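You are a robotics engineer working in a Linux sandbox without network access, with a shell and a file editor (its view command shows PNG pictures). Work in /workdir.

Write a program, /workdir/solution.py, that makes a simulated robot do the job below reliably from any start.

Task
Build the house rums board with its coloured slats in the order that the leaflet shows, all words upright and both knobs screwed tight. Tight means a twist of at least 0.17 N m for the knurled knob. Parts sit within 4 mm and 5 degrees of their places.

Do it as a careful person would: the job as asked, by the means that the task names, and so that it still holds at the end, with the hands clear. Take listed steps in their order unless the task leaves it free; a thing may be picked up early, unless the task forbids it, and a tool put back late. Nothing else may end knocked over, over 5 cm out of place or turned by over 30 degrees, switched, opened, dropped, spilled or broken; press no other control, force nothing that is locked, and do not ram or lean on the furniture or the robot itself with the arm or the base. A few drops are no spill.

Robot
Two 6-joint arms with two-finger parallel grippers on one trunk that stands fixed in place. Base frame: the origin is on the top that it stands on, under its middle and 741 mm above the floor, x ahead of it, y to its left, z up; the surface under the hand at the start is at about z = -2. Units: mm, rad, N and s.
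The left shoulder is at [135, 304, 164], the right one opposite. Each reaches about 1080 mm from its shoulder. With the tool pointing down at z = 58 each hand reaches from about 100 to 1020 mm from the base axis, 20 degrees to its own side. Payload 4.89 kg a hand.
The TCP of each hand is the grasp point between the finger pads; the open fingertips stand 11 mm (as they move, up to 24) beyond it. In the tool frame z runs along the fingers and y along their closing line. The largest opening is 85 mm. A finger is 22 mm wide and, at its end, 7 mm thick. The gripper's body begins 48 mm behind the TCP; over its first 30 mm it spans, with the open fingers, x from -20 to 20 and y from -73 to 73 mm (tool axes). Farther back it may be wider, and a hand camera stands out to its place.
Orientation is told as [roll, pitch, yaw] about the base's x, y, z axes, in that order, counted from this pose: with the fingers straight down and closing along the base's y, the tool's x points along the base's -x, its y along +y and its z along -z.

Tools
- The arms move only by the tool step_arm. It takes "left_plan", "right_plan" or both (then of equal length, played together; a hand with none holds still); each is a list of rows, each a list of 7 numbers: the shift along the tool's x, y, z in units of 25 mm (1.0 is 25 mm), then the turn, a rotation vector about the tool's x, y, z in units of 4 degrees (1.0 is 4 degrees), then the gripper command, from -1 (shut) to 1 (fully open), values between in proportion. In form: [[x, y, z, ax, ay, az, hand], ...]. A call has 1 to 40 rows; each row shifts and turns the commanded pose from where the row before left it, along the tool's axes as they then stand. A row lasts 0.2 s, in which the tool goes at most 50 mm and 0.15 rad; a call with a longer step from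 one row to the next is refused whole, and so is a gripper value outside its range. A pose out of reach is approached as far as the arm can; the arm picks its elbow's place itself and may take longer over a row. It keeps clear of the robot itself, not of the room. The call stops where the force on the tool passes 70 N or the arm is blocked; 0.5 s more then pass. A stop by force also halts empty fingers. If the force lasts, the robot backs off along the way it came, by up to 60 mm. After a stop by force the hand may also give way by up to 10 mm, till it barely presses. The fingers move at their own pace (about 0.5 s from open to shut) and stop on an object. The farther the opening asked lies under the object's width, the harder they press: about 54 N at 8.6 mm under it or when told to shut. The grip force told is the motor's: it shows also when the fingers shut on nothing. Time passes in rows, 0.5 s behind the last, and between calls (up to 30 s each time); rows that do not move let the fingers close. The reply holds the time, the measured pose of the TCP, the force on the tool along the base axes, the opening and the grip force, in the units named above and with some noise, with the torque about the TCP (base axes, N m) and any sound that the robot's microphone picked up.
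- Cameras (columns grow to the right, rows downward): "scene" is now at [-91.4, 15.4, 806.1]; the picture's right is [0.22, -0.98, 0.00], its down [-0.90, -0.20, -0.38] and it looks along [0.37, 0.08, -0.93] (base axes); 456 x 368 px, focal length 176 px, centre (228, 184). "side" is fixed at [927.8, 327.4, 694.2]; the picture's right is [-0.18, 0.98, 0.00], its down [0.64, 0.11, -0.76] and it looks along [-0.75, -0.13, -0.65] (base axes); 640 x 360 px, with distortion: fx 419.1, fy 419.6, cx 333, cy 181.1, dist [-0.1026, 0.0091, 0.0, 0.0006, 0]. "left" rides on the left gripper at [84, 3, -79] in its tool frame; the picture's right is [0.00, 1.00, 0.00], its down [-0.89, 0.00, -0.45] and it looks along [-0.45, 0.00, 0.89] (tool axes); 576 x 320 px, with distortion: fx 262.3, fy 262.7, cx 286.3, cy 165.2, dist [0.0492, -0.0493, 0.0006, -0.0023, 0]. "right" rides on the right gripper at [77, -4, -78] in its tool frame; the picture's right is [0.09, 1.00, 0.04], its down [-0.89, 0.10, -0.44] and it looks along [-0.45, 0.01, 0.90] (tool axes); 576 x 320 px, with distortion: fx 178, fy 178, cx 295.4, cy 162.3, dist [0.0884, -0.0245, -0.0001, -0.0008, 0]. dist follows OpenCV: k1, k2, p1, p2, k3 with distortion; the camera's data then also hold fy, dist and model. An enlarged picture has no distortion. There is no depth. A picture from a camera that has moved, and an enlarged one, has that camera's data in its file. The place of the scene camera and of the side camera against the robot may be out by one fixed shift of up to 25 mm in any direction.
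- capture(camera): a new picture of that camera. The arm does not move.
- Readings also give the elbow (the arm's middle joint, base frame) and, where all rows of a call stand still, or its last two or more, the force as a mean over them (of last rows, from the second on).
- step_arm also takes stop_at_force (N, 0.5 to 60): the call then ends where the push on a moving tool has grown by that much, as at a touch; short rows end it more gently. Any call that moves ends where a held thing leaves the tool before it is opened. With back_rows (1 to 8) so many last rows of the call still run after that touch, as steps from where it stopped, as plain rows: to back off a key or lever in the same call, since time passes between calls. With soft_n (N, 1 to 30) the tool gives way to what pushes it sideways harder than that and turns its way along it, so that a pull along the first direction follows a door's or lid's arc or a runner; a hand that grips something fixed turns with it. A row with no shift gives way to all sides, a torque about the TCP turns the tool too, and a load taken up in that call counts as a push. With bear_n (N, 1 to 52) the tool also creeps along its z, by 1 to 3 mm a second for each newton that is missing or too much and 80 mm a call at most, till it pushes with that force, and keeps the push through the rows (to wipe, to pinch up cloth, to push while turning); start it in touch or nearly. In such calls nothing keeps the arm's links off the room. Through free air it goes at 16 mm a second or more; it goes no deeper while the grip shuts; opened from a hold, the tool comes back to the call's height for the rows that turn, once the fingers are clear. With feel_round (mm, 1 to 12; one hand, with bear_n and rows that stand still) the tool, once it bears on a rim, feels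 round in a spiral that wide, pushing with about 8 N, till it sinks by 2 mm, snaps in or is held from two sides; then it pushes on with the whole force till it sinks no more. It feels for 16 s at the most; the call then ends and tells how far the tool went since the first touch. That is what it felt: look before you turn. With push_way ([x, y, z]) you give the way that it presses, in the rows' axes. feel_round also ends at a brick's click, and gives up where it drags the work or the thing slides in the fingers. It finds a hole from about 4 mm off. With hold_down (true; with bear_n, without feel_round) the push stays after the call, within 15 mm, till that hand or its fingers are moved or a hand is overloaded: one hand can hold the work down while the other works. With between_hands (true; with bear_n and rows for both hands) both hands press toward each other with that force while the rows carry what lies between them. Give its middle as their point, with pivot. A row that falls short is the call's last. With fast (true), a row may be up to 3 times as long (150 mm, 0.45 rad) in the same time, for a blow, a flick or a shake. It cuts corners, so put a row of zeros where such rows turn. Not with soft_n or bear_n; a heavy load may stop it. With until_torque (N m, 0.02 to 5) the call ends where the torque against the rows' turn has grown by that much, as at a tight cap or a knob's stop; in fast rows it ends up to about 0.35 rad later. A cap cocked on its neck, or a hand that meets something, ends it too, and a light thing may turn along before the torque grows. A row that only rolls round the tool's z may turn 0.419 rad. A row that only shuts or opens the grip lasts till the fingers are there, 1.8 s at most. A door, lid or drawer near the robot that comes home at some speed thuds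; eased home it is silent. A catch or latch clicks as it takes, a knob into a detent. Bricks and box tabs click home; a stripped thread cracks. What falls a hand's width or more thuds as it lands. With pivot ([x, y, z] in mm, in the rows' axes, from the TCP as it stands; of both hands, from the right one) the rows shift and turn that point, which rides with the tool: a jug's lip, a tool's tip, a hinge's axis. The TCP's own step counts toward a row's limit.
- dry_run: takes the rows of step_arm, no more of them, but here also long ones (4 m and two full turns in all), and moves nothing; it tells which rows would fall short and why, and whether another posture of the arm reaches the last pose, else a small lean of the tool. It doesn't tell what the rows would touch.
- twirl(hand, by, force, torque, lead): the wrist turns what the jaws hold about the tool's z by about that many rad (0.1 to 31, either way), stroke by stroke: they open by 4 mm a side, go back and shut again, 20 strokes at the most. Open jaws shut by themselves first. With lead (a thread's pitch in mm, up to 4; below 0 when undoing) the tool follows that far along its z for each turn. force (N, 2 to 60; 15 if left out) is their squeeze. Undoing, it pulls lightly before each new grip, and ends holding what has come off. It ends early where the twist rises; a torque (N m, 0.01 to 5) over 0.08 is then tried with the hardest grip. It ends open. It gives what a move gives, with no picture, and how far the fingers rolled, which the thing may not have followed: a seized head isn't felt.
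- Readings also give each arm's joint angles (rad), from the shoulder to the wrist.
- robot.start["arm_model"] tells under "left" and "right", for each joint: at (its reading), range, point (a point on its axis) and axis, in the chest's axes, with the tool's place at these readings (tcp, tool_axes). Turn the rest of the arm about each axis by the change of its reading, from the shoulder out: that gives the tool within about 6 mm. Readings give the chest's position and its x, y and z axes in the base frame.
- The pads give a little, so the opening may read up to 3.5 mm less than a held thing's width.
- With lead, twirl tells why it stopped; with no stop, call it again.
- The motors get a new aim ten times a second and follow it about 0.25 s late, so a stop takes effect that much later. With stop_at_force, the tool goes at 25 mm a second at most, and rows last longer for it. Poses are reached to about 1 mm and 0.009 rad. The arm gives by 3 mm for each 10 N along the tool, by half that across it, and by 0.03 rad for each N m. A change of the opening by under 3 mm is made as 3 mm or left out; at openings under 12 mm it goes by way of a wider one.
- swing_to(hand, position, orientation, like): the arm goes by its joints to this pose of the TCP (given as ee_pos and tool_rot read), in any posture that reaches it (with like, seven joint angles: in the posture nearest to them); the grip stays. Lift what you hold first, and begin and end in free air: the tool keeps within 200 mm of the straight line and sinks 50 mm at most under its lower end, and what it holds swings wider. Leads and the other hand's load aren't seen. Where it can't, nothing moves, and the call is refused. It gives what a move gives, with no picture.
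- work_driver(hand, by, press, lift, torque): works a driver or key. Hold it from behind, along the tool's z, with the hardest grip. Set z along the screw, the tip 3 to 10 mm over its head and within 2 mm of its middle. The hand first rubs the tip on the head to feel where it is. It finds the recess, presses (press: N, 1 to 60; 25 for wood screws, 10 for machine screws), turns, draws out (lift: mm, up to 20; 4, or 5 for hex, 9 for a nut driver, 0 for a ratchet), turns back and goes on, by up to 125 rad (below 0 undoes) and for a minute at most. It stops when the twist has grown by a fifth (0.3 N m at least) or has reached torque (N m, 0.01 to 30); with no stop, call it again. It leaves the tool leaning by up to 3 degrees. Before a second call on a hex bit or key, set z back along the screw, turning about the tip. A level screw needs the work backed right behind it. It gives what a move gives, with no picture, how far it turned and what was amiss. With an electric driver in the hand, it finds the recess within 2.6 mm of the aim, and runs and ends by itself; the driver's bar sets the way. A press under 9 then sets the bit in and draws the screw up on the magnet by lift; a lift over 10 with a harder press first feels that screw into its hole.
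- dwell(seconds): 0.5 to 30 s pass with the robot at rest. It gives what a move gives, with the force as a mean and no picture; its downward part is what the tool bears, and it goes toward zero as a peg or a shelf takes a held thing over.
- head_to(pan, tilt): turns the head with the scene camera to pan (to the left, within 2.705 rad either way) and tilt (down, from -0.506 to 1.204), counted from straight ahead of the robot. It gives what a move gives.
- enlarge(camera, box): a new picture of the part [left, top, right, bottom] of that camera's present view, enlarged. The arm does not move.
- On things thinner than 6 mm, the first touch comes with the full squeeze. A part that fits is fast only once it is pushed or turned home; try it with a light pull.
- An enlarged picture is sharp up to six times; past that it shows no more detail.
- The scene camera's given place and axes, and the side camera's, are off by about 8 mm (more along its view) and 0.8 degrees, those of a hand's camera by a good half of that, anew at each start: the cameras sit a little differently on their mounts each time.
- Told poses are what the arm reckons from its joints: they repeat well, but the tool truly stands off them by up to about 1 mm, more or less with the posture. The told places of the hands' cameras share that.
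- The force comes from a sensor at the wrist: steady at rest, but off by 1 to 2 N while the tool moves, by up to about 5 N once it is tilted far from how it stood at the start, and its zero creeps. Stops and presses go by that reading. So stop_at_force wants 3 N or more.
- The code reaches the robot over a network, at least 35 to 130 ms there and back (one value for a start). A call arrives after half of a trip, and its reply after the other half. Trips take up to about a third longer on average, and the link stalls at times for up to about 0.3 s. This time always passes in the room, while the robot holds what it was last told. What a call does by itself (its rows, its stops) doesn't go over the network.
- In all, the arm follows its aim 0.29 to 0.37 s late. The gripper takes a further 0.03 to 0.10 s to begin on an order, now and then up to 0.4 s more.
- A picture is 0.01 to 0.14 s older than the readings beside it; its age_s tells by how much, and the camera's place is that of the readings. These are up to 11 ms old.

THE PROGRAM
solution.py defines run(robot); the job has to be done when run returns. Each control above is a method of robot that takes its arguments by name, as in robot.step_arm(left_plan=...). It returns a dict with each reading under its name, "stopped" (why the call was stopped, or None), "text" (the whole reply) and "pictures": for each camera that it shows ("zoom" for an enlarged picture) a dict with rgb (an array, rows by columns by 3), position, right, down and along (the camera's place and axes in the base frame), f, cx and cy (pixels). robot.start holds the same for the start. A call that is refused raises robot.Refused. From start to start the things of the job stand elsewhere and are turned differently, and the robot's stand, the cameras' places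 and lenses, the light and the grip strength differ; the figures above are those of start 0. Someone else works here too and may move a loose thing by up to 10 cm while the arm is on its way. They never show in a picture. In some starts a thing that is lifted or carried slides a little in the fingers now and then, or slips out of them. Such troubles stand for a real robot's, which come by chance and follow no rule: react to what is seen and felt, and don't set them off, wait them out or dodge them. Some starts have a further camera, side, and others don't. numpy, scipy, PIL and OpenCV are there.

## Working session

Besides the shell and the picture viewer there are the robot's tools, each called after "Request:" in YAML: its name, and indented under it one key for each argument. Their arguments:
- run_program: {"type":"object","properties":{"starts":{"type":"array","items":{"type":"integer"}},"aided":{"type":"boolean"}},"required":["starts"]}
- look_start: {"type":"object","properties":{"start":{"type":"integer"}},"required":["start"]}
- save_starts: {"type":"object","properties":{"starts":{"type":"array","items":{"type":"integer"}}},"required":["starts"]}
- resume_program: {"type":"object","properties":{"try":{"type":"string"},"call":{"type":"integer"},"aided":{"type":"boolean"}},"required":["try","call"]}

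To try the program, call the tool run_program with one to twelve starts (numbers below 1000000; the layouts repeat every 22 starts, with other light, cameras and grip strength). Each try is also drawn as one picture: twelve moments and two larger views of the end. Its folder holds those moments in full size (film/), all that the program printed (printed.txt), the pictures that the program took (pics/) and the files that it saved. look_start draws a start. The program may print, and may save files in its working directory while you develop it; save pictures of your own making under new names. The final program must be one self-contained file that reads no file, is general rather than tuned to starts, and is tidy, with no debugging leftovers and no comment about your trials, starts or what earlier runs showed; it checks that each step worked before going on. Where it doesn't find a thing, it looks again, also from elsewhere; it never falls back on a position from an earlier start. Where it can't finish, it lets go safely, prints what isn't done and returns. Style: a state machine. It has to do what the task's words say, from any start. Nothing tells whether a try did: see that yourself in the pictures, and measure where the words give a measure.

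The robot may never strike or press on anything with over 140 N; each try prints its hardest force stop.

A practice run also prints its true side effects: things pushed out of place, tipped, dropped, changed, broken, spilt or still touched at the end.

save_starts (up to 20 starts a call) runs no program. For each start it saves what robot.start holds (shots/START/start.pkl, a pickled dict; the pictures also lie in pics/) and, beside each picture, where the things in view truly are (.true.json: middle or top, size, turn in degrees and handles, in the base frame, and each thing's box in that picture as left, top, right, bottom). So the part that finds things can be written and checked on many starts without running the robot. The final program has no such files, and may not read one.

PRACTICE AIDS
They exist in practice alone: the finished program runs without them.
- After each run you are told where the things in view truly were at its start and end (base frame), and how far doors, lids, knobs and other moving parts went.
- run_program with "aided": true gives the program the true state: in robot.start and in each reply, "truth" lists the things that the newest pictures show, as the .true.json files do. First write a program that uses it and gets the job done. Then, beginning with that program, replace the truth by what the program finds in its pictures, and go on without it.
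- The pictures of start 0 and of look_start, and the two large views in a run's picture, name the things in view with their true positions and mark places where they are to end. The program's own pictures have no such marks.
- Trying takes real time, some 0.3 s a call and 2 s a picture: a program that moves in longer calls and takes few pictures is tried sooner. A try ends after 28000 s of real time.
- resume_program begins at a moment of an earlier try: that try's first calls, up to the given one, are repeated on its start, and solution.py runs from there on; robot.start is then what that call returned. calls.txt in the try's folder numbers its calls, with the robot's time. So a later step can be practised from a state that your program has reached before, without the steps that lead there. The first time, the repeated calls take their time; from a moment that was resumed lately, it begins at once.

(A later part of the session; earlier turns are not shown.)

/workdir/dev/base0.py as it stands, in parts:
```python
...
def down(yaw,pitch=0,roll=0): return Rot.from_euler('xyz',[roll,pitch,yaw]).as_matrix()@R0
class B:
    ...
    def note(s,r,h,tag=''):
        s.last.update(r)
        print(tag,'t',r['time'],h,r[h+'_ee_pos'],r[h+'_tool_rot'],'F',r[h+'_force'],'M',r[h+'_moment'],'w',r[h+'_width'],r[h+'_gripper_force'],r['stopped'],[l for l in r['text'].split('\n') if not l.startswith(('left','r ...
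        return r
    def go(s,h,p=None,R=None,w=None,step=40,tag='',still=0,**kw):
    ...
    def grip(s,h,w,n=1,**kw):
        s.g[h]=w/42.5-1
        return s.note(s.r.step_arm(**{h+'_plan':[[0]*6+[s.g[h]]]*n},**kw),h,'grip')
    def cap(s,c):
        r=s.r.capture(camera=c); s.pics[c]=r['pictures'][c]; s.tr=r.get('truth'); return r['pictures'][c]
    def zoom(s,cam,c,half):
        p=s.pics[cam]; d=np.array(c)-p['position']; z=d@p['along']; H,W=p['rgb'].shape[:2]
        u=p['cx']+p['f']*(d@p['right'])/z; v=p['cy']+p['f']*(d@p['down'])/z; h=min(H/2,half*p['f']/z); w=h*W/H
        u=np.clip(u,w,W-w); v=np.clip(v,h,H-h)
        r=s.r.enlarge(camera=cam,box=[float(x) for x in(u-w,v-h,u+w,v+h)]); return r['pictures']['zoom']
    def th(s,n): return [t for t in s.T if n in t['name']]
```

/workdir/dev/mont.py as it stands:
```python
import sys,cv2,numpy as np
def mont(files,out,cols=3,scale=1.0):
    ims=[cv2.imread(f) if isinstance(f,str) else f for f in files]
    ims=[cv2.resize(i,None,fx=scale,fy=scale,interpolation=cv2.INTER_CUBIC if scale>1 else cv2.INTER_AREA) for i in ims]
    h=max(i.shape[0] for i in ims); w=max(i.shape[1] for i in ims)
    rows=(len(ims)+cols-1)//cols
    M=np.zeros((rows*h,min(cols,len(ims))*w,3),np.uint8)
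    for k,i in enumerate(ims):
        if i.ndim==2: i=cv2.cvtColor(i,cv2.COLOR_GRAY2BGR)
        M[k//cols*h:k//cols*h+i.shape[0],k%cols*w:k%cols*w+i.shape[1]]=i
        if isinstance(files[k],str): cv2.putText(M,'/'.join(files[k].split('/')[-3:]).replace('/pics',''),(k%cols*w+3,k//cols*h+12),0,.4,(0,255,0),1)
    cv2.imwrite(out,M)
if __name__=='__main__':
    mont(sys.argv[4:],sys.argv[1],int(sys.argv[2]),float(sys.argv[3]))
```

Request:
run_program:
  starts: [2]
  aided: true

```text
start 2: the program ran to its end; ended at 78 s after 47 calls; force stops 0; side effects: none; picture: runs/006_start2/film.png
truly, at the start (base frame, mm): board foot middle [364.0, 14.0, 13.0], turned -79.0 degrees; grooved post middle [399.0, -293.0, 111.0], turned 104.0 degrees; grooved post middle [468.0, -276.0, 111.0], turned 102.0 degrees; mint slat middle [374.0, 248.0, 14.0], turned 84.0 degrees; hibiscus slat middle [246.0, 261.0, 14.0], turned 84.0 degrees; coconut slat middle [289.0, 257.0, 14.0], turned 84.0 degrees; banana slat middle [332.0, 253.0, 14.0], turned -96.0 degrees; coffee slat middle [203.0, 265.0, 14.0], turned -96.0 degrees; title rail middle [170.0, -246.0, 7.0], turned -89.0 degrees; knurled knob middle [529.0, 48.0, 2.0], turned -67.0 degrees; knurled knob middle [539.0, -55.0, 2.0], turned 23.0 degrees; leaflet middle [704.0, 57.0, 115.0], turned -91.0 degrees; post block middle [433.0, -285.0, 10.0], turned -76.0 degrees; slat block middle [289.0, 257.0, 0.0], turned -96.0 degrees
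truly, at the end (base frame, mm): board foot middle [364.0, 15.0, 13.0], turned -79.0 degrees; grooved post middle [380.0, -67.0, 111.0], turned 101.0 degrees; grooved post middle [348.0, 97.0, 111.0], turned -79.0 degrees; mint slat middle [374.0, 248.0, 14.0], turned 84.0 degrees; hibiscus slat middle [246.0, 261.0, 14.0], turned 84.0 degrees; coconut slat middle [289.0, 257.0, 14.0], turned 84.0 degrees; banana slat middle [332.0, 253.0, 14.0], turned -96.0 degrees; coffee slat middle [203.0, 265.0, 14.0], turned -96.0 degrees; title rail middle [170.0, -246.0, 7.0], turned -89.0 degrees; knurled knob middle [529.0, 48.0, 2.0], turned -67.0 degrees; knurled knob middle [539.0, -55.0, 2.0], turned 23.0 degrees; slat block middle [289.0, 257.0, 0.0], turned -96.0 degrees; leaflet middle [704.0, 57.0, 115.0], turned -91.0 degrees
 goal [ 468. -276.  218.] t 39.2 right [467.8, -276.3, 218.4] [-0.003, -0.003, 1.778] F [0.5, 0.1, -0.6] M [-0.04, 0.08, -0.03] w 21.6 54.2 None []
 goal [ 468. -276.  278.] t 40.4 right [467.4, -276.4, 278.0] [-0.002, -0.003, 1.778] F [0.5, -0.1, -0.5] M [0.02, 0.08, -0.02] w 21.6 53.7 None []
 goal [ 468. -276.  438.] t 42.2 right [468.7, -275.3, 437.4] [0.0, -0.004, 1.785] F [0.6, 0.0, -1.0] M [0.01, 0.1, -0.02] w 21.6 53.6 None []
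 goal [348.4  96.5 442. ] t 45.4 right [349.4, 97.0, 441.1] [-0.002, -0.002, 0.201] F [0.8, 0.0, -0.4] M [0.01, 0.12, -0.03] w 21.6 53.6 None []
 goal [348.4  96.5 442. ] t 48.6 right [349.0, 96.3, 441.9] [-0.005, 0.0, -1.383] F [0.4, 0.0, -0.3] M [0.01, 0.06, -0.01] w 21.6 54.1 None []
 goal [348.4  96.5 222. ] t 50.5 right [348.6, 96.2, 222.0] [0.0, -0.002, -1.382] F [0.5, -0.1, -0.4] M [0.01, 0.09, 0.0] w 21.6 54.0 None []
 goal [348.4  96.5 222. ] t 51.5 right [348.6, 97.4, 221.9] [0.0, -0.003, -1.373] F [0.5, 0.1, -0.1] M [-0.02, 0.06, -0.02] w 21.6 54.1 None []
touch goal [348.4  96.5 172. ] t 55.8 right [348.8, 96.4, 177.9] [0.0, 0.003, -1.382] F [0.7, -1.4, 0.8] M [0.02, 0.11, -0.01] w 21.6 54.5 stopped in row 17 (right hand): the force on the tool changed by as much as was asked; the commanded pose now lies on the row's line, as far along as the tool got ["stopped in row 17 (right hand): the force on the tool changed by as much as was asked; the commanded pose now lies on the row's line, as far along as the tool got"]
grip t 73.2 right [350.6, 97.3, 178.1] [-0.009, 0.007, -1.375] F [-3.8, -1.5, 6.0] M [-0.15, 0.44, -0.26] w 21.6 53.2 None ['the right tool went since the first touch: [1.8, 0.4, 0.1]']
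push goal [350.6  97.3 168.1] t 74.7 right [350.9, 97.8, 177.9] [-0.007, 0.006, -1.384] F [-4.9, -4.5, 28.2] M [-0.31, 0.68, -0.1] w 21.6 53.7 None []
grip t 76.3 right [350.8, 97.8, 177.8] [-0.007, 0.006, -1.384] F [0.2, 0.2, -0.3] M [-0.02, 0.06, 0.0] w 45.5 0.1 None []
 goal [350.8  97.8 277.8] t 77.6 right [351.4, 97.1, 265.6] [0.003, 0.004, -1.384] F [0.0, 0.2, -0.4] M [-0.03, 0.01, -0.03] w 45.5 0.1 None []
{'name': 'board foot', 'centre': [364.0, 15.0, 13.0], 'size': [245.0, 94.0, 41.0], 'yaw': -79.0, 'tilt': 0, 'foot_top_z': [-7.0, 34.0]}
{'name': 'grooved post', 'centre': [380.0, -67.0, 111.0], 'size': [23.0, 22.0, 221.0], 'yaw': 101.0, 'tilt': 0, 'foot_top_z': [0.0, 221.0]}
{'name': 'grooved post', 'centre': [348.0, 97.0, 111.0], 'size': [23.0, 22.0, 221.0], 'yaw': -79.0, 'tilt': 0, 'foot_top_z': [0.0, 221.0]}
```

```bash
cd /workdir; cut -c1-200 runs/006_start2/printed.txt | head -22; python3 dev/mont.py dev/m.png 3 1 $(ls runs/006_start2/pics/*.png | grep -v 000_ | sed -n '1,7p;12p;16p')
```

```text
 goal [450. 450. 330.] t 2.1 left [449.6, 449.3, 329.7] [-0.002, -0.003, 0.0] F [0.1, -0.3, 0.4] M [0.05, 0.01, 0.0] w 85.1 0.0 None []
 goal [ 399. -293.  278.] t 5.5 right [398.9, -293.2, 277.6] [-0.004, -0.002, 1.819] F [-0.2, 0.1, -0.2] M [0.0, -0.02, 0.0] w 45.2 0.1 None []
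 goal [ 399. -293.  178.] t 7.0 right [398.5, -293.5, 178.7] [0.005, 0.004, 1.812] F [0.4, 0.3, 0.4] M [-0.03, 0.07, 0.01] w 45.2 0.1 None []
 goal [ 399. -293.  178.] t 7.9 right [399.0, -292.7, 177.4] [-0.005, -0.004, 1.812] F [0.3, 0.0, -0.1] M [-0.01, 0.05, -0.01] w 45.2 0.1 None []
grip t 9.2 right [399.3, -292.4, 177.5] [-0.005, -0.004, 1.812] F [0.4, -0.1, 0.3] M [0.02, 0.02, -0.03] w 21.6 53.9 None []
 goal [ 399. -293.  218.] t 11.6 right [398.6, -293.2, 218.1] [0.005, 0.005, 1.82] F [0.4, 0.4, -1.1] M [-0.06, 0.04, -0.03] w 21.6 53.7 None []
 goal [ 399. -293.  278.] t 12.8 right [399.0, -292.8, 278.4] [0.002, -0.004, 1.812] F [0.6, -0.1, -0.8] M [0.03, 0.09, -0.02] w 21.6 53.7 None []
 goal [379.6 -68.5 272. ] t 14.9 right [379.1, -68.6, 270.7] [-0.003, 0.002, 1.765] F [-0.2, -0.1, -0.6] M [0.01, -0.03, -0.02] w 21.6 53.2 None []
 goal [379.6 -68.5 222. ] t 16.0 right [379.6, -68.6, 222.3] [-0.003, 0.0, 1.765] F [0.1, -0.1, -0.3] M [0.03, 0.01, 0.01] w 21.6 53.6 None []
 goal [379.6 -68.5 222. ] t 16.9 right [380.6, -68.5, 222.2] [0.005, 0.0, 1.757] F [0.7, -0.4, -0.7] M [0.06, 0.09, 0.01] w 21.6 53.8 None []
touch goal [379.6 -68.5 172. ] t 19.0 right [380.2, -68.6, 210.7] [0.004, 0.0, 1.757] F [0.5, 0.4, 0.2] M [-0.03, 0.11, 0.0] w 21.6 53.4 stopped in row 6 (right hand): the force on the tool changed by
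grip t 26.8 right [382.1, -66.8, 177.3] [0.007, -0.003, 1.765] F [0.3, 0.0, 0.7] M [0.02, 0.07, -0.01] w 21.6 53.5 stopped in row 3 (right hand): it sank and bears again, or is held from two sides; th
push goal [382.1 -66.8 167.3] t 28.6 right [382.4, -66.6, 177.3] [0.007, -0.003, 1.765] F [-0.1, -0.2, 1.2] M [-0.02, 0.16, -0.01] w 21.6 53.4 stopped in row 4 (right hand): the force on the tool chan
grip t 29.8 right [382.3, -66.6, 177.2] [0.007, -0.003, 1.765] F [0.4, -0.2, -0.3] M [0.03, 0.05, -0.01] w 45.5 0.0 None []
 goal [382.3 -66.6 277.2] t 31.1 right [381.5, -66.4, 277.2] [0.007, -0.003, 1.763] F [0.4, 0.0, -0.2] M [0.01, 0.06, -0.04] w 45.5 0.1 None []
 goal [ 468. -276.  278.] t 33.1 right [468.3, -276.6, 277.8] [0.0, -0.007, 1.781] F [0.1, 0.4, -0.2] M [-0.07, 0.02, -0.02] w 45.5 0.0 None []
 goal [ 468. -276.  178.] t 34.6 right [469.0, -276.4, 177.8] [0.0, 0.005, 1.782] F [0.4, 0.3, -0.1] M [-0.04, 0.05, -0.01] w 45.5 0.0 None []
 goal [ 468. -276.  178.] t 35.6 right [468.0, -275.5, 177.9] [-0.002, 0.005, 1.782] F [0.6, 0.0, 0.3] M [0.0, 0.08, -0.02] w 45.5 0.1 None []
grip t 36.8 right [468.1, -275.4, 178.1] [0.0, 0.005, 1.778] F [0.4, 0.0, 0.3] M [0.0, 0.11, 0.0] w 21.6 54.0 None []
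 goal [ 468. -276.  218.] t 39.2 right [467.8, -276.3, 218.4] [-0.003, -0.003, 1.778] F [0.5, 0.1, -0.6] M [-0.04, 0.08, -0.03] w 21.6 54.2 None []
 goal [ 468. -276.  278.] t 40.4 right [467.4, -276.4, 278.0] [-0.002, -0.003, 1.778] F [0.5, -0.1, -0.5] M [0.02, 0.08, -0.02] w 21.6 53.7 None []
 goal [ 468. -276.  438.] t 42.2 right [468.7, -275.3, 437.4] [0.0, -0.004, 1.785] F [0.6, 0.0, -1.0] M [0.01, 0.1, -0.02] w 21.6 53.6 None []
```

View /workdir/dev/m.png

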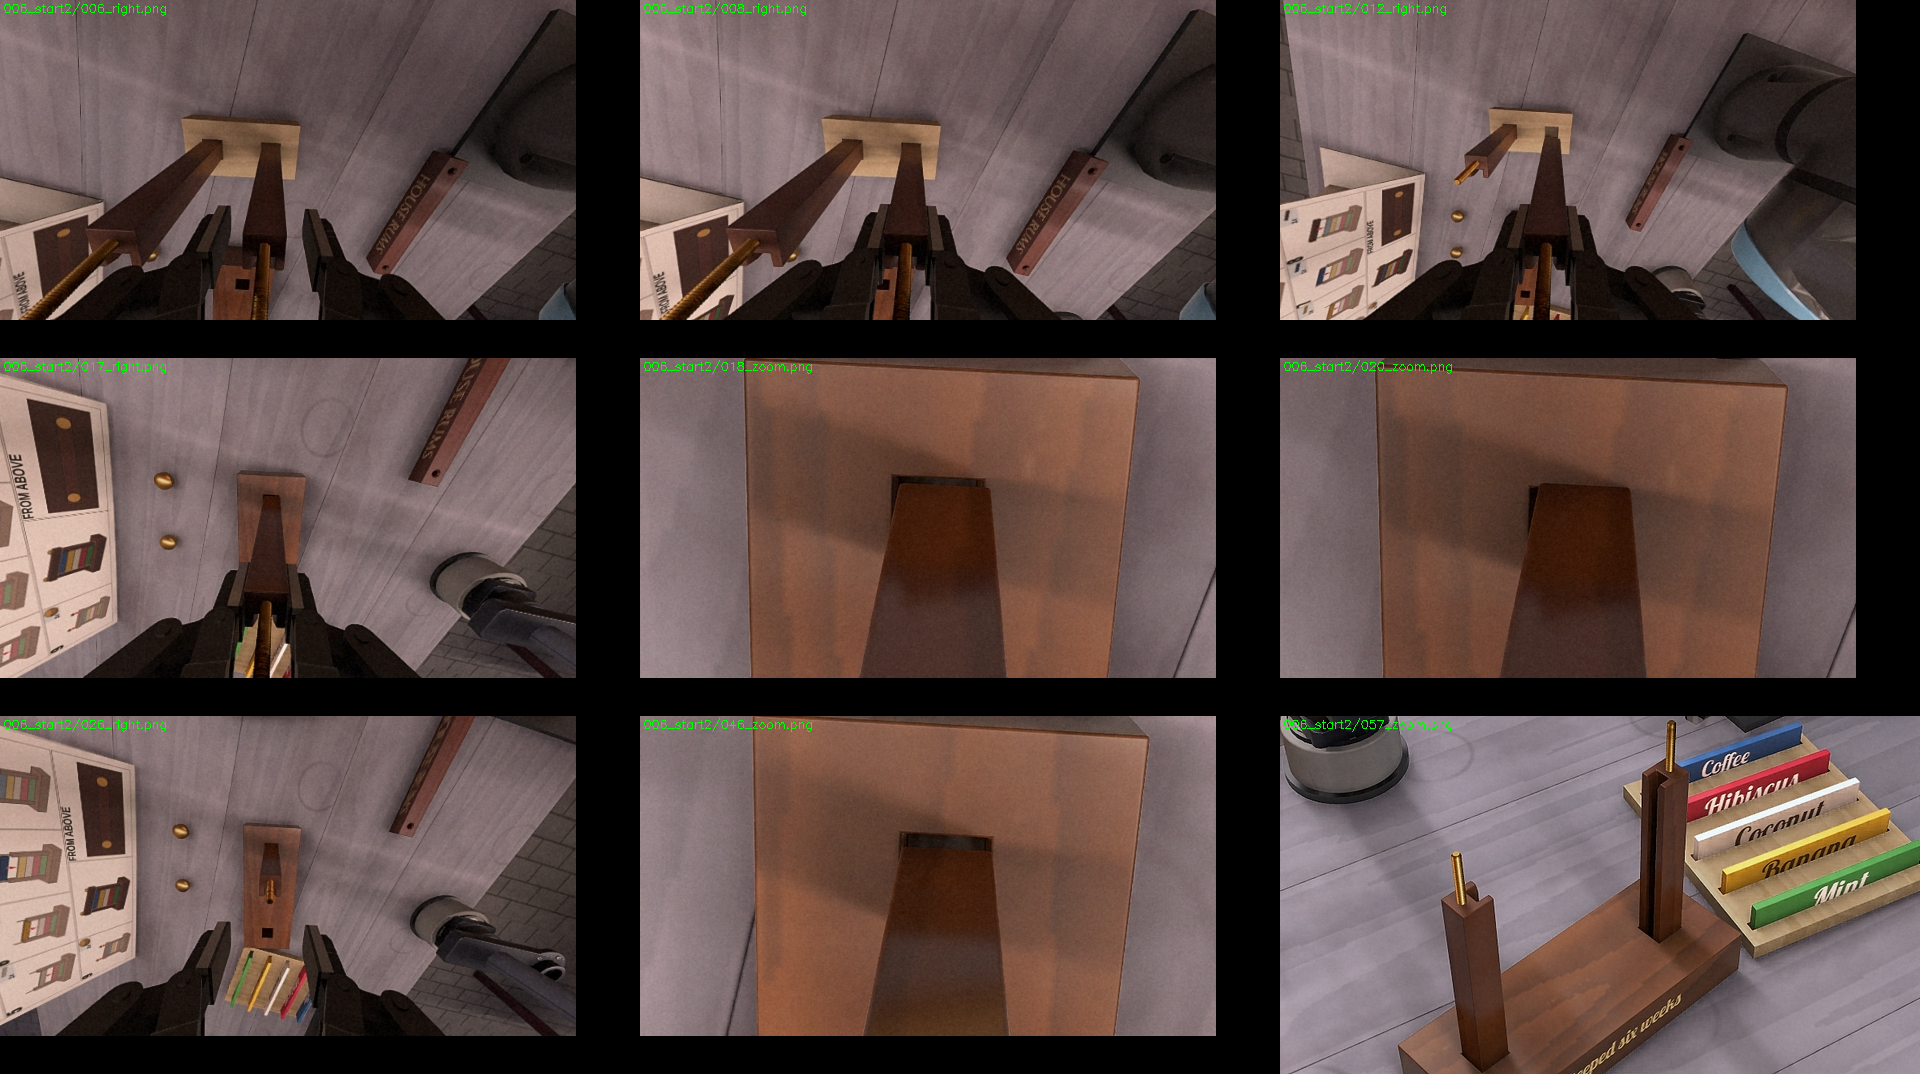

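```bash
cd /workdir; cat dev/base0.py - > solution.py <<'E'
def U(d): d=np.radians(d); return np.array([np.cos(d),np.sin(d),0])
Z=np.array([0,0,1.])
def run(robot):
    b=B(robot); h='left'
    b.go('right',[350,-250,330],down(0))
    b.cap('side'); b.T=b.tr
    fc=np.array([364,15,34.]); u=U(101)
    for n,off in zip(['mint','hibiscus','coconut','banana','coffee'],[-22,0,0,0,0]):
        S=b.th(n)[0]; R=down(np.radians(84)); c=np.array(S['centre'])+R[:,0]*off; c[2]=34
        b.go(h,c+Z*230,R,w=24); b.go(h,c+Z*30,R); b.go(h,c,R,stop_at_force=10,step=10)
        b.grip(h,0); b.go(h,c+Z*230,R); 
        R=down(np.radians(101)); t=fc+R[:,0]*off+Z*35
        b.go(h,t+Z*200,R)
        if n=='mint' or n=='hibiscus': b.cap(h)
        b.go(h,t+Z*160,R,stop_at_force=4,step=10)
        if n=='mint' or n=='hibiscus': b.cap(h)
        b.go(h,t-Z*5,R,stop_at_force=4,step=10,tag='SLAT')
        if n=='mint' or n=='hibiscus': b.zoom('side',fc+Z*110,120)
        b.grip(h,24); b.go(h,t+Z*200,R)
    b.go(h,[350,300,300],down(0))
    b.zoom('side',fc+Z*110,120); b.cap('side')
    for t in b.tr:
        if 'slat' in t['name'] or 'foot' in t['name']: print(t)
E
```

```text
(no output)
```

Request:
resume_program:
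  try: "006_start2"
  call: 47
  aided: true

```text
start 2: the program ran to its end; ended at 189 s after 61 calls; force stops 0; side effects: none; picture: runs/007_start2/film.png
truly, at the start (base frame, mm): board foot middle [364.0, 14.0, 13.0], turned -79.0 degrees; grooved post middle [399.0, -293.0, 111.0], turned 104.0 degrees; grooved post middle [468.0, -276.0, 111.0], turned 102.0 degrees; mint slat middle [374.0, 248.0, 14.0], turned 84.0 degrees; hibiscus slat middle [246.0, 261.0, 14.0], turned 84.0 degrees; coconut slat middle [289.0, 257.0, 14.0], turned 84.0 degrees; banana slat middle [332.0, 253.0, 14.0], turned -96.0 degrees; coffee slat middle [203.0, 265.0, 14.0], turned -96.0 degrees; title rail middle [170.0, -246.0, 7.0], turned -89.0 degrees; knurled knob middle [529.0, 48.0, 2.0], turned -67.0 degrees; knurled knob middle [539.0, -55.0, 2.0], turned 23.0 degrees; leaflet middle [704.0, 57.0, 115.0], turned -91.0 degrees; post block middle [433.0, -285.0, 10.0], turned -76.0 degrees; slat block middle [289.0, 257.0, 0.0], turned -96.0 degrees
truly, at the end (base frame, mm): board foot middle [364.0, 15.0, 13.0], turned -79.0 degrees; grooved post middle [380.0, -67.0, 111.0], turned 101.0 degrees; grooved post middle [348.0, 97.0, 111.0], turned -79.0 degrees; mint slat middle [365.0, 13.0, 48.0], turned 101.0 degrees; hibiscus slat middle [365.0, 14.0, 77.0], turned 101.0 degrees; coconut slat middle [364.0, 14.0, 107.0], turned 101.0 degrees; banana slat middle [365.0, 14.0, 136.0], turned -79.0 degrees; coffee slat middle [203.0, 265.0, 14.0], turned -96.0 degrees; title rail middle [170.0, -246.0, 7.0], turned -89.0 degrees; knurled knob middle [529.0, 48.0, 2.0], turned -67.0 degrees; knurled knob middle [539.0, -55.0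, 2.0], turned 23.0 degrees; slat block middle [289.0, 256.0, 0.0], turned -96.0 degrees; post block middle [433.0, -285.0, 10.0], turned -76.0 degrees
 23.9 0.0 None []
 goal [203. 265.  34.] t 171.5 left [203.6, 266.9, 65.4] [-0.004, -0.004, 1.468] F [0.7, 0.3, 0.4] M [-0.04, 0.12, 0.03] w 23.9 0.1 None []
grip t 172.7 left [203.6, 266.9, 65.4] [-0.004, -0.004, 1.468] F [0.8, 0.0, 0.3] M [0.0, 0.12, 0.01] w 0.0 43.3 None []
 goal [203. 265. 264.] t 174.4 left [203.3, 264.7, 263.4] [-0.005, -0.003, 1.468] F [0.4, -0.2, -0.1] M [0.03, 0.07, 0.0] w 0.0 43.5 None []
 goal [364.  15. 269.] t 176.9 left [362.8, 14.2, 267.5] [0.007, -0.002, 1.763] F [0.5, 0.0, -0.1] M [-0.01, 0.09, 0.0] w 0.0 43.7 None []
 goal [364.  15. 229.] t 179.2 left [363.9, 14.8, 229.8] [0.0, 0.0, 1.763] F [0.8, 0.0, 0.4] M [-0.01, 0.11, 0.0] w 0.0 43.4 None []
SLAT goal [364.  15.  64.] t 182.4 left [365.0, 14.7, 174.4] [0.0, 0.0, 1.763] F [0.6, -0.1, 2.4] M [-0.02, 0.08, 0.0] w 0.0 44.2 stopped in row 7 (left hand): the force on the tool changed by as much as was asked; the commanded pose now lies on the row's line, as far along as the tool got ["stopped in row 7 (left hand): the force on the tool changed by as much as was asked; the commanded pose now lies on the row's line, as far along as the tool got"]
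grip t 183.6 left [364.1, 14.5, 174.1] [0.0, 0.0, 1.763] F [0.6, -0.2, 0.5] M [0.04, 0.08, 0.01] w 23.9 0.1 None []
 goal [364.  15. 269.] t 185.0 left [364.3, 15.4, 268.7] [0.0, 0.002, 1.763] F [0.0, 0.1, 0.5] M [-0.01, 0.02, -0.02] w 23.9 0.1 None []
 goal [350. 300. 300.] t 188.4 left [351.3, 299.7, 299.0] [-0.003, 0.003, -0.003] F [0.0, -0.8, 0.6] M [0.11, -0.02, 0.0] w 23.9 0.1 None []
{'name': 'board foot', 'centre': [364.0, 15.0, 13.0], 'size': [245.0, 94.0, 41.0], 'yaw': -79.0, 'tilt': 0, 'foot_top_z': [-7.0, 34.0]}
{'name': 'mint slat', 'centre': [365.0, 13.0, 48.0], 'size': [157.0, 7.0, 29.0], 'yaw': 101.0, 'tilt': 0, 'foot_top_z': [34.0, 63.0]}
{'name': 'hibiscus slat', 'centre': [365.0, 14.0, 77.0], 'size': [157.0, 7.0, 29.0], 'yaw': 101.0, 'tilt': 0, 'foot_top_z': [63.0, 92.0]}
{'name': 'coconut slat', 'centre': [364.0, 14.0, 107.0], 'size': [157.0, 7.0, 29.0], 'yaw': 101.0, 'tilt': 0, 'foot_top_z': [92.0, 121.0]}
{'name': 'banana slat', 'centre': [365.0, 14.0, 136.0], 'size': [157.0, 7.0, 29.0], 'yaw': -79.0, 'tilt': 0, 'foot_top_z': [121.0, 151.0]}
{'name': 'coffee slat', 'centre': [203.0, 265.0, 14.0], 'size': [157.0, 7.0, 29.0], 'yaw': -96.0, 'tilt': 0, 'foot_top_z': [-1.0, 29.0]}
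{'name': 'slat block', 'centre': [289.0, 256.0, 0.0], 'size': [176.0, 211.0, 16.0], 'yaw': -96.0, 'tilt': 0, 'foot_top_z': [-7.0, 8.0]}
```

```bash
cd /workdir; grep -E "SLAT|  34\.\]|grip" runs/007_start2/printed.txt | cut -c1-160 ; python3 dev/mont.py dev/m.png 3 1 $(ls runs/007_start2/pics/*.png | grep -v 000_ | sed -n '2,7p')
```

```text
grip t 88.4 left [376.2, 269.4, 34.2] [-0.005, 0.005, 1.464] F [1.7, -0.7, 0.8] M [0.03, -0.04, 0.19] w 6.8 52.8 None []
SLAT goal [359.8  36.6  64. ] t 101.2 left [360.2, 36.6, 98.7] [0.0, 0.003, 1.761] F [0.6, -0.6, 2.0] M [0.14, 0.11, -0.01] w 6.8 53.2 stopped in row 15 (left h
grip t 102.5 left [360.2, 36.6, 98.7] [0.0, 0.003, 1.761] F [0.6, -0.5, 1.1] M [0.05, 0.08, 0.0] w 23.9 0.0 None []
 goal [246. 261.  34.] t 110.3 left [246.5, 261.1, 34.4] [0.0, -0.003, 1.464] F [0.5, -0.5, 0.6] M [0.06, 0.07, 0.02] w 23.9 0.0 None []
grip t 111.4 left [246.1, 261.2, 34.2] [0.0, 0.004, 1.468] F [-0.6, -0.3, 0.4] M [0.04, 0.07, 0.08] w 6.8 53.3 None []
SLAT goal [364.  15.  64.] t 122.7 left [365.1, 14.6, 138.0] [-0.003, 0.002, 1.759] F [0.3, -0.1, 0.9] M [-0.06, 0.04, -0.01] w 6.8 52.4 stopped in row 11 (left
grip t 123.9 left [365.0, 14.6, 137.9] [-0.003, 0.002, 1.759] F [0.2, -0.1, 0.4] M [0.02, 0.03, 0.0] w 23.9 0.0 None []
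 goal [289. 257.  34.] t 131.4 left [289.4, 256.8, 34.1] [0.0, -0.002, 1.468] F [-0.1, -0.4, 0.4] M [0.06, 0.0, 0.01] w 23.9 0.0 None []
grip t 132.6 left [289.1, 256.8, 34.1] [0.002, -0.002, 1.468] F [-2.0, 0.1, 0.7] M [0.02, 0.05, 0.03] w 6.8 53.0 None []
SLAT goal [364.  15.  64.] t 143.6 left [364.2, 15.6, 137.9] [-0.005, 0.0, 1.763] F [0.0, -0.3, 0.6] M [0.0, 0.01, 0.0] w 6.8 53.2 stopped in row 11 (left hand)
grip t 144.8 left [364.2, 15.6, 137.9] [-0.005, 0.002, 1.763] F [-0.1, -0.1, 0.5] M [0.01, -0.01, 0.0] w 23.9 0.0 None []
 goal [332. 253.  34.] t 152.1 left [331.3, 252.7, 33.8] [-0.004, -0.004, 1.459] F [0.2, -0.1, 0.4] M [0.0, 0.04, 0.0] w 23.9 0.2 None []
grip t 153.2 left [331.5, 252.8, 33.8] [-0.004, -0.003, 1.463] F [-1.2, -0.4, 0.5] M [0.07, 0.03, 0.09] w 6.8 53.1 None []
SLAT goal [364.  15.  64.] t 163.7 left [365.0, 14.9, 155.6] [-0.002, -0.002, 1.759] F [0.0, -0.7, 2.3] M [0.12, 0.03, 0.0] w 6.8 52.7 stopped in row 9 (left ha
grip t 164.8 left [365.0, 15.1, 155.6] [0.0, 0.007, 1.759] F [-0.1, -0.5, 0.2] M [0.07, -0.01, 0.0] w 23.9 0.0 None []
 goal [203. 265.  34.] t 171.5 left [203.6, 266.9, 65.4] [-0.004, -0.004, 1.468] F [0.7, 0.3, 0.4] M [-0.04, 0.12, 0.03] w 23.9 0.1 None []
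grip t 172.7 left [203.6, 266.9, 65.4] [-0.004, -0.004, 1.468] F [0.8, 0.0, 0.3] M [0.0, 0.12, 0.01] w 0.0 43.3 None []
SLAT goal [364.  15.  64.] t 182.4 left [365.0, 14.7, 174.4] [0.0, 0.0, 1.763] F [0.6, -0.1, 2.4] M [-0.02, 0.08, 0.0] w 0.0 44.2 stopped in row 7 (left hand): 
grip t 183.6 left [364.1, 14.5, 174.1] [0.0, 0.0, 1.763] F [0.6, -0.2, 0.5] M [0.04, 0.08, 0.01] w 23.9 0.1 None []
```

View /workdir/dev/m.png

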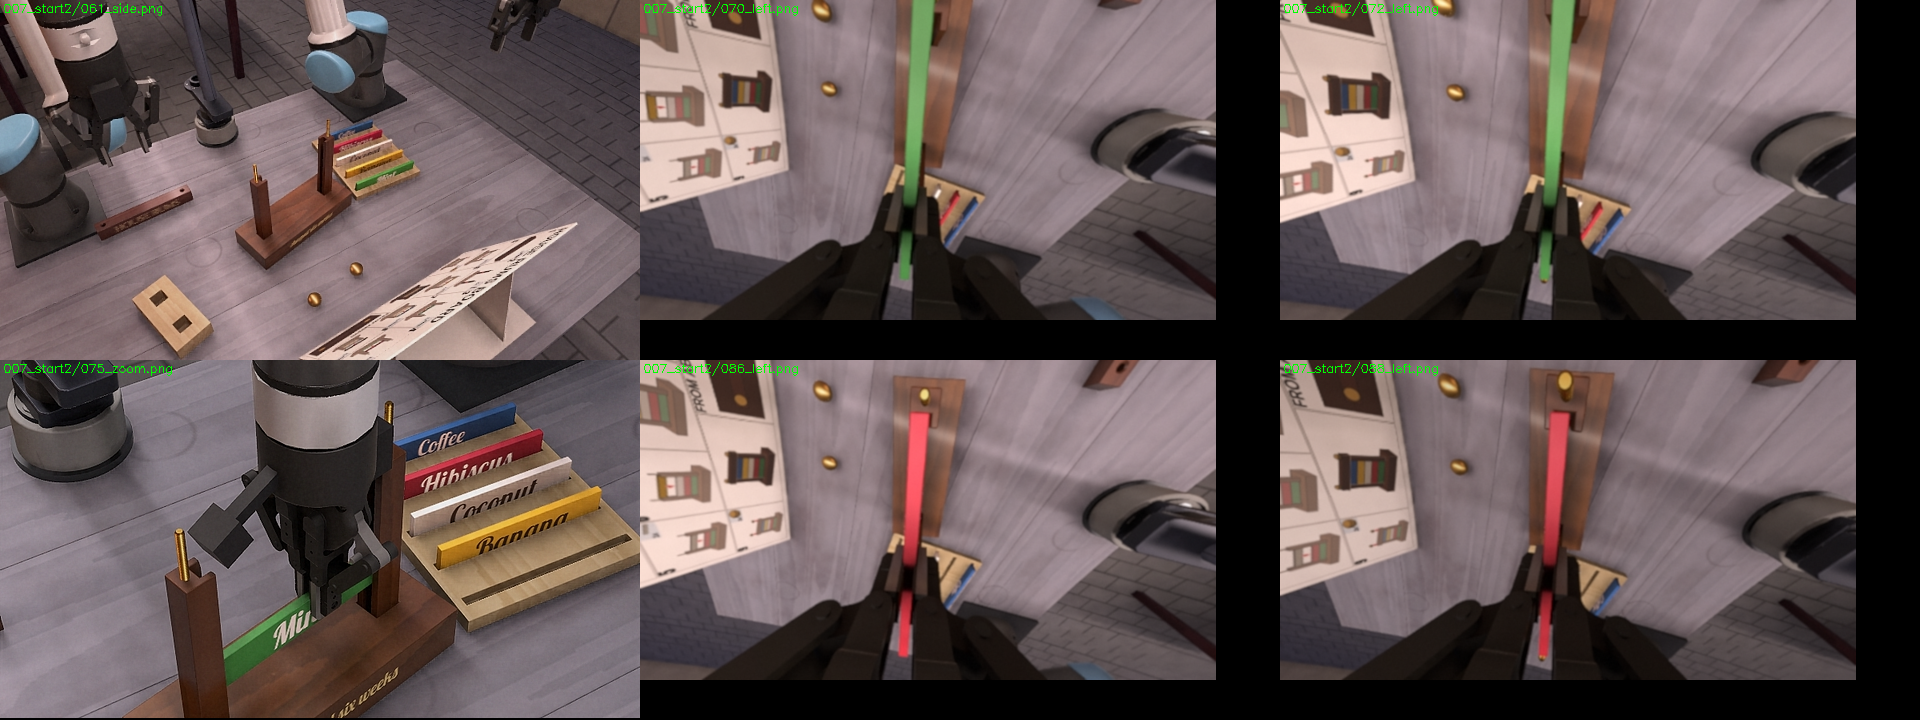

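```bash
cd /workdir; sed -i "s/r\['stopped'\],\[l for l in/[l[:200] for l in/; s/if not l.startswith(('left','right','time','chest','head'))/if not l.startswith(('left_','right_','time','chest','head','left joints','right joints'))/" dev/base0.py; cat dev/base0.py - > solution.py <<'E'
def U(d): d=np.radians(d); return np.array([np.cos(d),np.sin(d),0])
Z=np.array([0,0,1.])
def run(robot):
    b=B(robot); h='right'
    b.go('left',[450,560,330],down(0))
    b.cap('side'); b.T=b.tr
    fc=np.array([364,15,34.]); u=U(101)
    S=b.th('coffee')[0]; R=down(np.radians(84)); c=np.array(S['centre']); c[2]=34
    b.go(h,c+Z*230,R,w=24); b.go(h,c+Z*30,R); b.go(h,c,R,stop_at_force=10,step=10)
    b.grip(h,0); b.go(h,c+Z*230,R); 
    R=down(np.radians(101)); t=fc+Z*35
    b.go(h,t+Z*200,R); b.go(h,t+Z*100,R,stop_at_force=4,step=10,tag='SLAT')
    b.grip(h,24); b.go(h,t+Z*200,R); b.go(h,[520,-150,330],down(0))
    h='left'
    S=b.th('rail')[0]; R=down(np.radians(-89)); c=np.array(S['centre']); c[2]=20
    b.go(h,c+Z*290,R,w=45); b.go(h,c+Z*50,R); b.cap(h); b.go(h,c,R,stop_at_force=10,step=10)
    b.grip(h,0); b.go(h,c+Z*270,R); 
    R=down(np.radians(-79)); t=np.array([364,15,221+27])
    b.go(h,t+Z*40,R); b.go(h,t+Z*5,R); b.cap(h); b.zoom(h,t+R[:,0]*88,25); b.zoom('side',fc+Z*150,100)
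    b.go(h,t-Z*45,R,stop_at_force=4,step=5,tag='RAIL'); b.zoom('side',fc+Z*150,100)
    b.grip(h,45); b.go(h,t+Z*50,R); b.cap(h); b.go(h,[450,450,330],down(0))
    h='right'
    for K,sg in zip(b.th('knob'),(1,-1)):
        R=down(np.radians(11)); c=np.array(K['centre']); c[2]=17
        b.go(h,c+Z*280,R,w=45); b.go(h,c+Z*30,R); b.cap(h); b.zoom(h,K['centre'],25); b.go(h,c,R,stop_at_force=10,step=10)
        b.grip(h,0); b.go(h,c+Z*270,R)
        t=fc+sg*u*88.6; t[2]=221+24
        b.go(h,t+Z*40,R); b.go(h,t+Z*8,R); b.cap(h); b.zoom(h,t-Z*10,30)
        b.go(h,t-Z*15,R,stop_at_force=3,step=2,tag='KNOB'); b.zoom('side',t,40)
        for i in range(2):
            b.note(robot.twirl(hand=h,by=20,lead=1.25,torque=.25),h,'twirl'); b.zoom('side',t,40)
        b.grip(h,45); b.go(h,t+Z*50,R)
    b.cap('side')
    for t in b.tr:
        if 'knob' in t['name'] or 'rail' in t['name']: print(t)
E
```

```text
(no output)
```

Request:
resume_program:
  try: "007_start2"
  call: 108
  aided: true

```text
start 2: the program ran to its end; ended at 526 s after 68 calls; force stops 0; side effects: none; picture: runs/008_start2/film.png
truly, at the start (base frame, mm): board foot middle [364.0, 14.0, 13.0], turned -79.0 degrees; grooved post middle [399.0, -293.0, 111.0], turned 104.0 degrees; grooved post middle [468.0, -276.0, 111.0], turned 102.0 degrees; mint slat middle [374.0, 248.0, 14.0], turned 84.0 degrees; hibiscus slat middle [246.0, 261.0, 14.0], turned 84.0 degrees; coconut slat middle [289.0, 257.0, 14.0], turned 84.0 degrees; banana slat middle [332.0, 253.0, 14.0], turned -96.0 degrees; coffee slat middle [203.0, 265.0, 14.0], turned -96.0 degrees; title rail middle [170.0, -246.0, 7.0], turned -89.0 degrees; knurled knob middle [529.0, 48.0, 2.0], turned -67.0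 degrees; knurled knob middle [539.0, -55.0, 2.0], turned 23.0 degrees; leaflet middle [704.0, 57.0, 115.0], turned -91.0 degrees; post block middle [433.0, -285.0, 10.0], turned -76.0 degrees; slat block middle [289.0, 257.0, 0.0], turned -96.0 degrees
truly, at the end (base frame, mm): board foot middle [364.0, 15.0, 13.0], turned -79.0 degrees; grooved post middle [380.0, -67.0, 111.0], turned 100.0 degrees; grooved post middle [349.0, 97.0, 111.0], turned -80.0 degrees; mint slat middle [364.0, 13.0, 48.0], turned 101.0 degrees; hibiscus slat middle [364.0, 14.0, 77.0], turned 101.0 degrees; coconut slat middle [364.0, 14.0, 107.0], turned 101.0 degrees; banana slat middle [364.0, 14.0, 136.0], turned -79.0 degrees; coffee slat middle [203.0, 265.0, 14.0], turned -96.0 degrees; title rail middle [364.0, 14.0, 197.0], turned -79.0 degrees; knurled knob middle [348.0, 101.0, 221.0], turned -173.0 degrees; knurled knob middle [380.0, -71.0, 221.0], turned -104.0 degrees; post block middle [433.0, -285.0, 10.0], turned -76.0 degrees; leaflet middle [704.0, 57.0, 115.0], turned -91.0 degrees; slat block middle [289.0, 256.0, 0.0], turned -96.0 degrees
]
grip t 378.1 right [347.4, 102.3, 236.0] [0.0, 0.0, -1.721] F [0.5, -0.2, -0.6] M [0.02, 0.07, 0.01] w 45.5 0.1 []
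 goal [347.1 102.  295. ] t 381.6 right [347.3, 102.4, 294.9] [-0.002, -0.002, 0.194] F [0.7, 0.0, -0.5] M [0.01, 0.13, -0.01] w 45.5 0.1 []
 goal [539. -55. 297.] t 383.8 right [538.6, -55.5, 296.2] [0.004, 0.002, 0.192] F [0.1, -0.1, -0.4] M [0.02, 0.04, -0.01] w 45.5 0.1 []
 goal [539. -55.  47.] t 385.9 right [538.8, -54.9, 46.9] [0.002, 0.0, 0.192] F [0.5, -0.2, -0.2] M [0.02, 0.09, 0.01] w 45.5 0.1 []
 goal [539. -55.  17.] t 388.0 right [539.4, -54.6, 16.8] [0.002, 0.0, 0.192] F [0.7, 0.0, -0.4] M [0.01, 0.12, 0.01] w 45.5 0.0 []
grip t 389.8 right [539.4, -54.7, 17.2] [0.002, 0.0, 0.192] F [0.3, -0.5, -0.7] M [0.05, 0.08, -0.01] w 23.6 53.3 []
 goal [539. -55. 287.] t 391.9 right [538.7, -54.5, 286.6] [0.002, 0.002, 0.19] F [0.5, -0.1, -1.3] M [0.03, 0.09, -0.03] w 23.6 53.5 []
 goal [380.9 -72.  285. ] t 393.5 right [380.2, -71.9, 283.8] [-0.005, -0.002, 0.191] F [0.3, 0.2, -1.2] M [-0.01, 0.09, -0.01] w 23.6 53.9 []
 goal [380.9 -72.  253. ] t 394.5 right [381.2, -72.4, 253.7] [-0.005, -0.002, 0.192] F [0.1, 0.2, -0.8] M [-0.01, 0.03, -0.01] w 23.6 53.3 []
KNOB goal [380.9 -72.  230. ] t 396.9 right [381.2, -71.7, 241.4] [0.003, -0.002, 0.192] F [0.2, 0.4, 0.2] M [0.0, 0.07, -0.02] w 23.6 53.8 ["stopped in row 8 (right hand): the force on the tool changed by as much as was asked; the commanded pose now lies on the row's line, as far along as the tool got"]
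twirl t 459.7 right [381.5, -71.0, 240.4] [-0.01, 0.019, -2.075] F [0.6, -0.3, -0.5] M [0.05, 0.12, 0.01] w 35.6 0.0 ['fingers rolled: 17.977', 'strokes: 7']
twirl t 520.9 right [380.6, -71.8, 237.5] [0.01, 0.016, -2.073] F [0.7, -0.5, -0.6] M [0.1, 0.1, 0.01] w 35.6 0.0 ['fingers rolled: 15.708', 'strokes: 6']
grip t 522.1 right [380.6, -71.8, 237.5] [0.01, 0.016, -2.073] F [0.7, -0.7, -0.4] M [0.12, 0.11, 0.02] w 44.8 0.0 []
 goal [380.9 -72.  295. ] t 526.3 right [381.3, -72.0, 295.4] [0.005, 0.002, 0.188] F [0.6, -1.1, -0.7] M [0.19, 0.11, -0.01] w 44.8 0.1 []
{'name': 'title rail', 'centre': [364.0, 14.0, 197.0], 'size': [207.0, 25.0, 29.0], 'yaw': -79.0, 'tilt': 0, 'foot_top_z': [182.0, 211.0]}
{'name': 'knurled knob', 'centre': [348.0, 101.0, 221.0], 'size': [24.0, 24.0, 19.0], 'yaw': -173.0, 'tilt': 0, 'foot_top_z': [212.0, 230.0]}
{'name': 'knurled knob', 'centre': [380.0, -71.0, 221.0], 'size': [24.0, 24.0, 19.0], 'yaw': -104.0, 'tilt': 0, 'foot_top_z': [211.0, 230.0]}
```

```bash
cd /workdir; head -7 runs/008_start2/printed.txt | cut -c1-220;  grep -E "RAIL|KNOB|twirl" runs/008_start2/printed.txt | cut -c1-260 ; python3 dev/mont.py dev/m.png 4 0.75 $(ls runs/008_start2/pics/*.png | grep -v 000_ | sed -n '3,18p')
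```

```text
 goal [450. 560. 330.] t 190.8 left [450.5, 560.7, 331.5] [-0.002, -0.003, -0.002] F [0.1, 0.1, 0.3] M [0.0, 0.01, 0.0] w 23.9 0.1 []
 goal [203. 265. 264.] t 194.3 right [214.1, 224.0, 269.1] [-0.003, 0.002, 1.347] F [0.8, -0.4, -0.5] M [0.07, 0.11, -0.01] w 24.5 0.0 ['right hand out of reach, approached as far as the arm can: row 13 (row 13: the arm 
 goal [203. 265.  64.] t 195.3 right [214.1, 227.6, 250.3] [-0.002, 0.002, 1.356] F [0.8, -0.4, -0.1] M [0.06, 0.1, 0.0] w 24.5 0.1 ['right hand out of reach, approached as far as the arm can: row 1 (row 1: the arm would
 goal [203. 265.  34.] t 196.2 right [214.1, 227.6, 249.2] [-0.002, 0.0, 1.356] F [0.5, -0.3, -0.2] M [0.05, 0.07, 0.0] w 24.5 0.0 ['right hand out of reach, approached as far as the arm can: row 1 (row 1: the arm would 
grip t 197.3 right [214.1, 227.6, 249.2] [-0.002, 0.0, 1.356] F [0.6, -0.3, -0.4] M [0.07, 0.08, 0.01] w 0.0 38.1 []
 goal [203. 265. 264.] t 198.3 right [212.3, 232.4, 251.0] [-0.004, 0.002, 1.374] F [0.7, -0.6, -0.5] M [0.08, 0.1, -0.03] w 0.0 38.2 ['right hand out of reach, approached as far as the arm can: row 1 (row 1: the arm wou
 goal [364.  15. 269.] t 200.4 right [363.9, 14.7, 268.0] [0.007, -0.007, 1.763] F [0.7, -0.3, -0.3] M [0.03, 0.11, -0.02] w 0.0 38.3 []
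RAIL goal [364.  15. 203.] t 231.8 left [363.8, 14.5, 209.6] [0.005, -0.002, -1.38] F [0.4, -0.1, 1.7] M [0.02, 0.09, 0.0] w 25.6 53.0 ["stopped in row 11 (left hand): the force on the tool changed by as much as was asked; the commanded pose now lies on the ro
KNOB goal [347.1 102.  230. ] t 252.3 right [346.8, 102.1, 241.5] [-0.002, 0.0, 0.19] F [0.3, -0.9, 0.2] M [0.03, 0.05, 0.01] w 23.6 53.8 ["stopped in row 8 (right hand): the force on the tool changed by as much as was asked; the commanded pose now lies on the
twirl t 315.2 right [347.7, 102.2, 239.0] [0.0, -0.002, -1.731] F [0.8, -0.2, -0.6] M [0.03, 0.11, -0.01] w 35.6 0.1 ['fingers rolled: 17.628', 'strokes: 7']
twirl t 376.8 right [347.4, 102.3, 236.0] [0.0, 0.0, -1.721] F [0.5, -0.1, -0.7] M [0.01, 0.07, 0.0] w 35.6 0.0 ['fingers rolled: 15.708', 'strokes: 6']
KNOB goal [380.9 -72.  230. ] t 396.9 right [381.2, -71.7, 241.4] [0.003, -0.002, 0.192] F [0.2, 0.4, 0.2] M [0.0, 0.07, -0.02] w 23.6 53.8 ["stopped in row 8 (right hand): the force on the tool changed by as much as was asked; the commanded pose now lies on t
twirl t 459.7 right [381.5, -71.0, 240.4] [-0.01, 0.019, -2.075] F [0.6, -0.3, -0.5] M [0.05, 0.12, 0.01] w 35.6 0.0 ['fingers rolled: 17.977', 'strokes: 7']
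twirl t 520.9 right [380.6, -71.8, 237.5] [0.01, 0.016, -2.073] F [0.7, -0.5, -0.6] M [0.1, 0.1, 0.01] w 35.6 0.0 ['fingers rolled: 15.708', 'strokes: 6']
```

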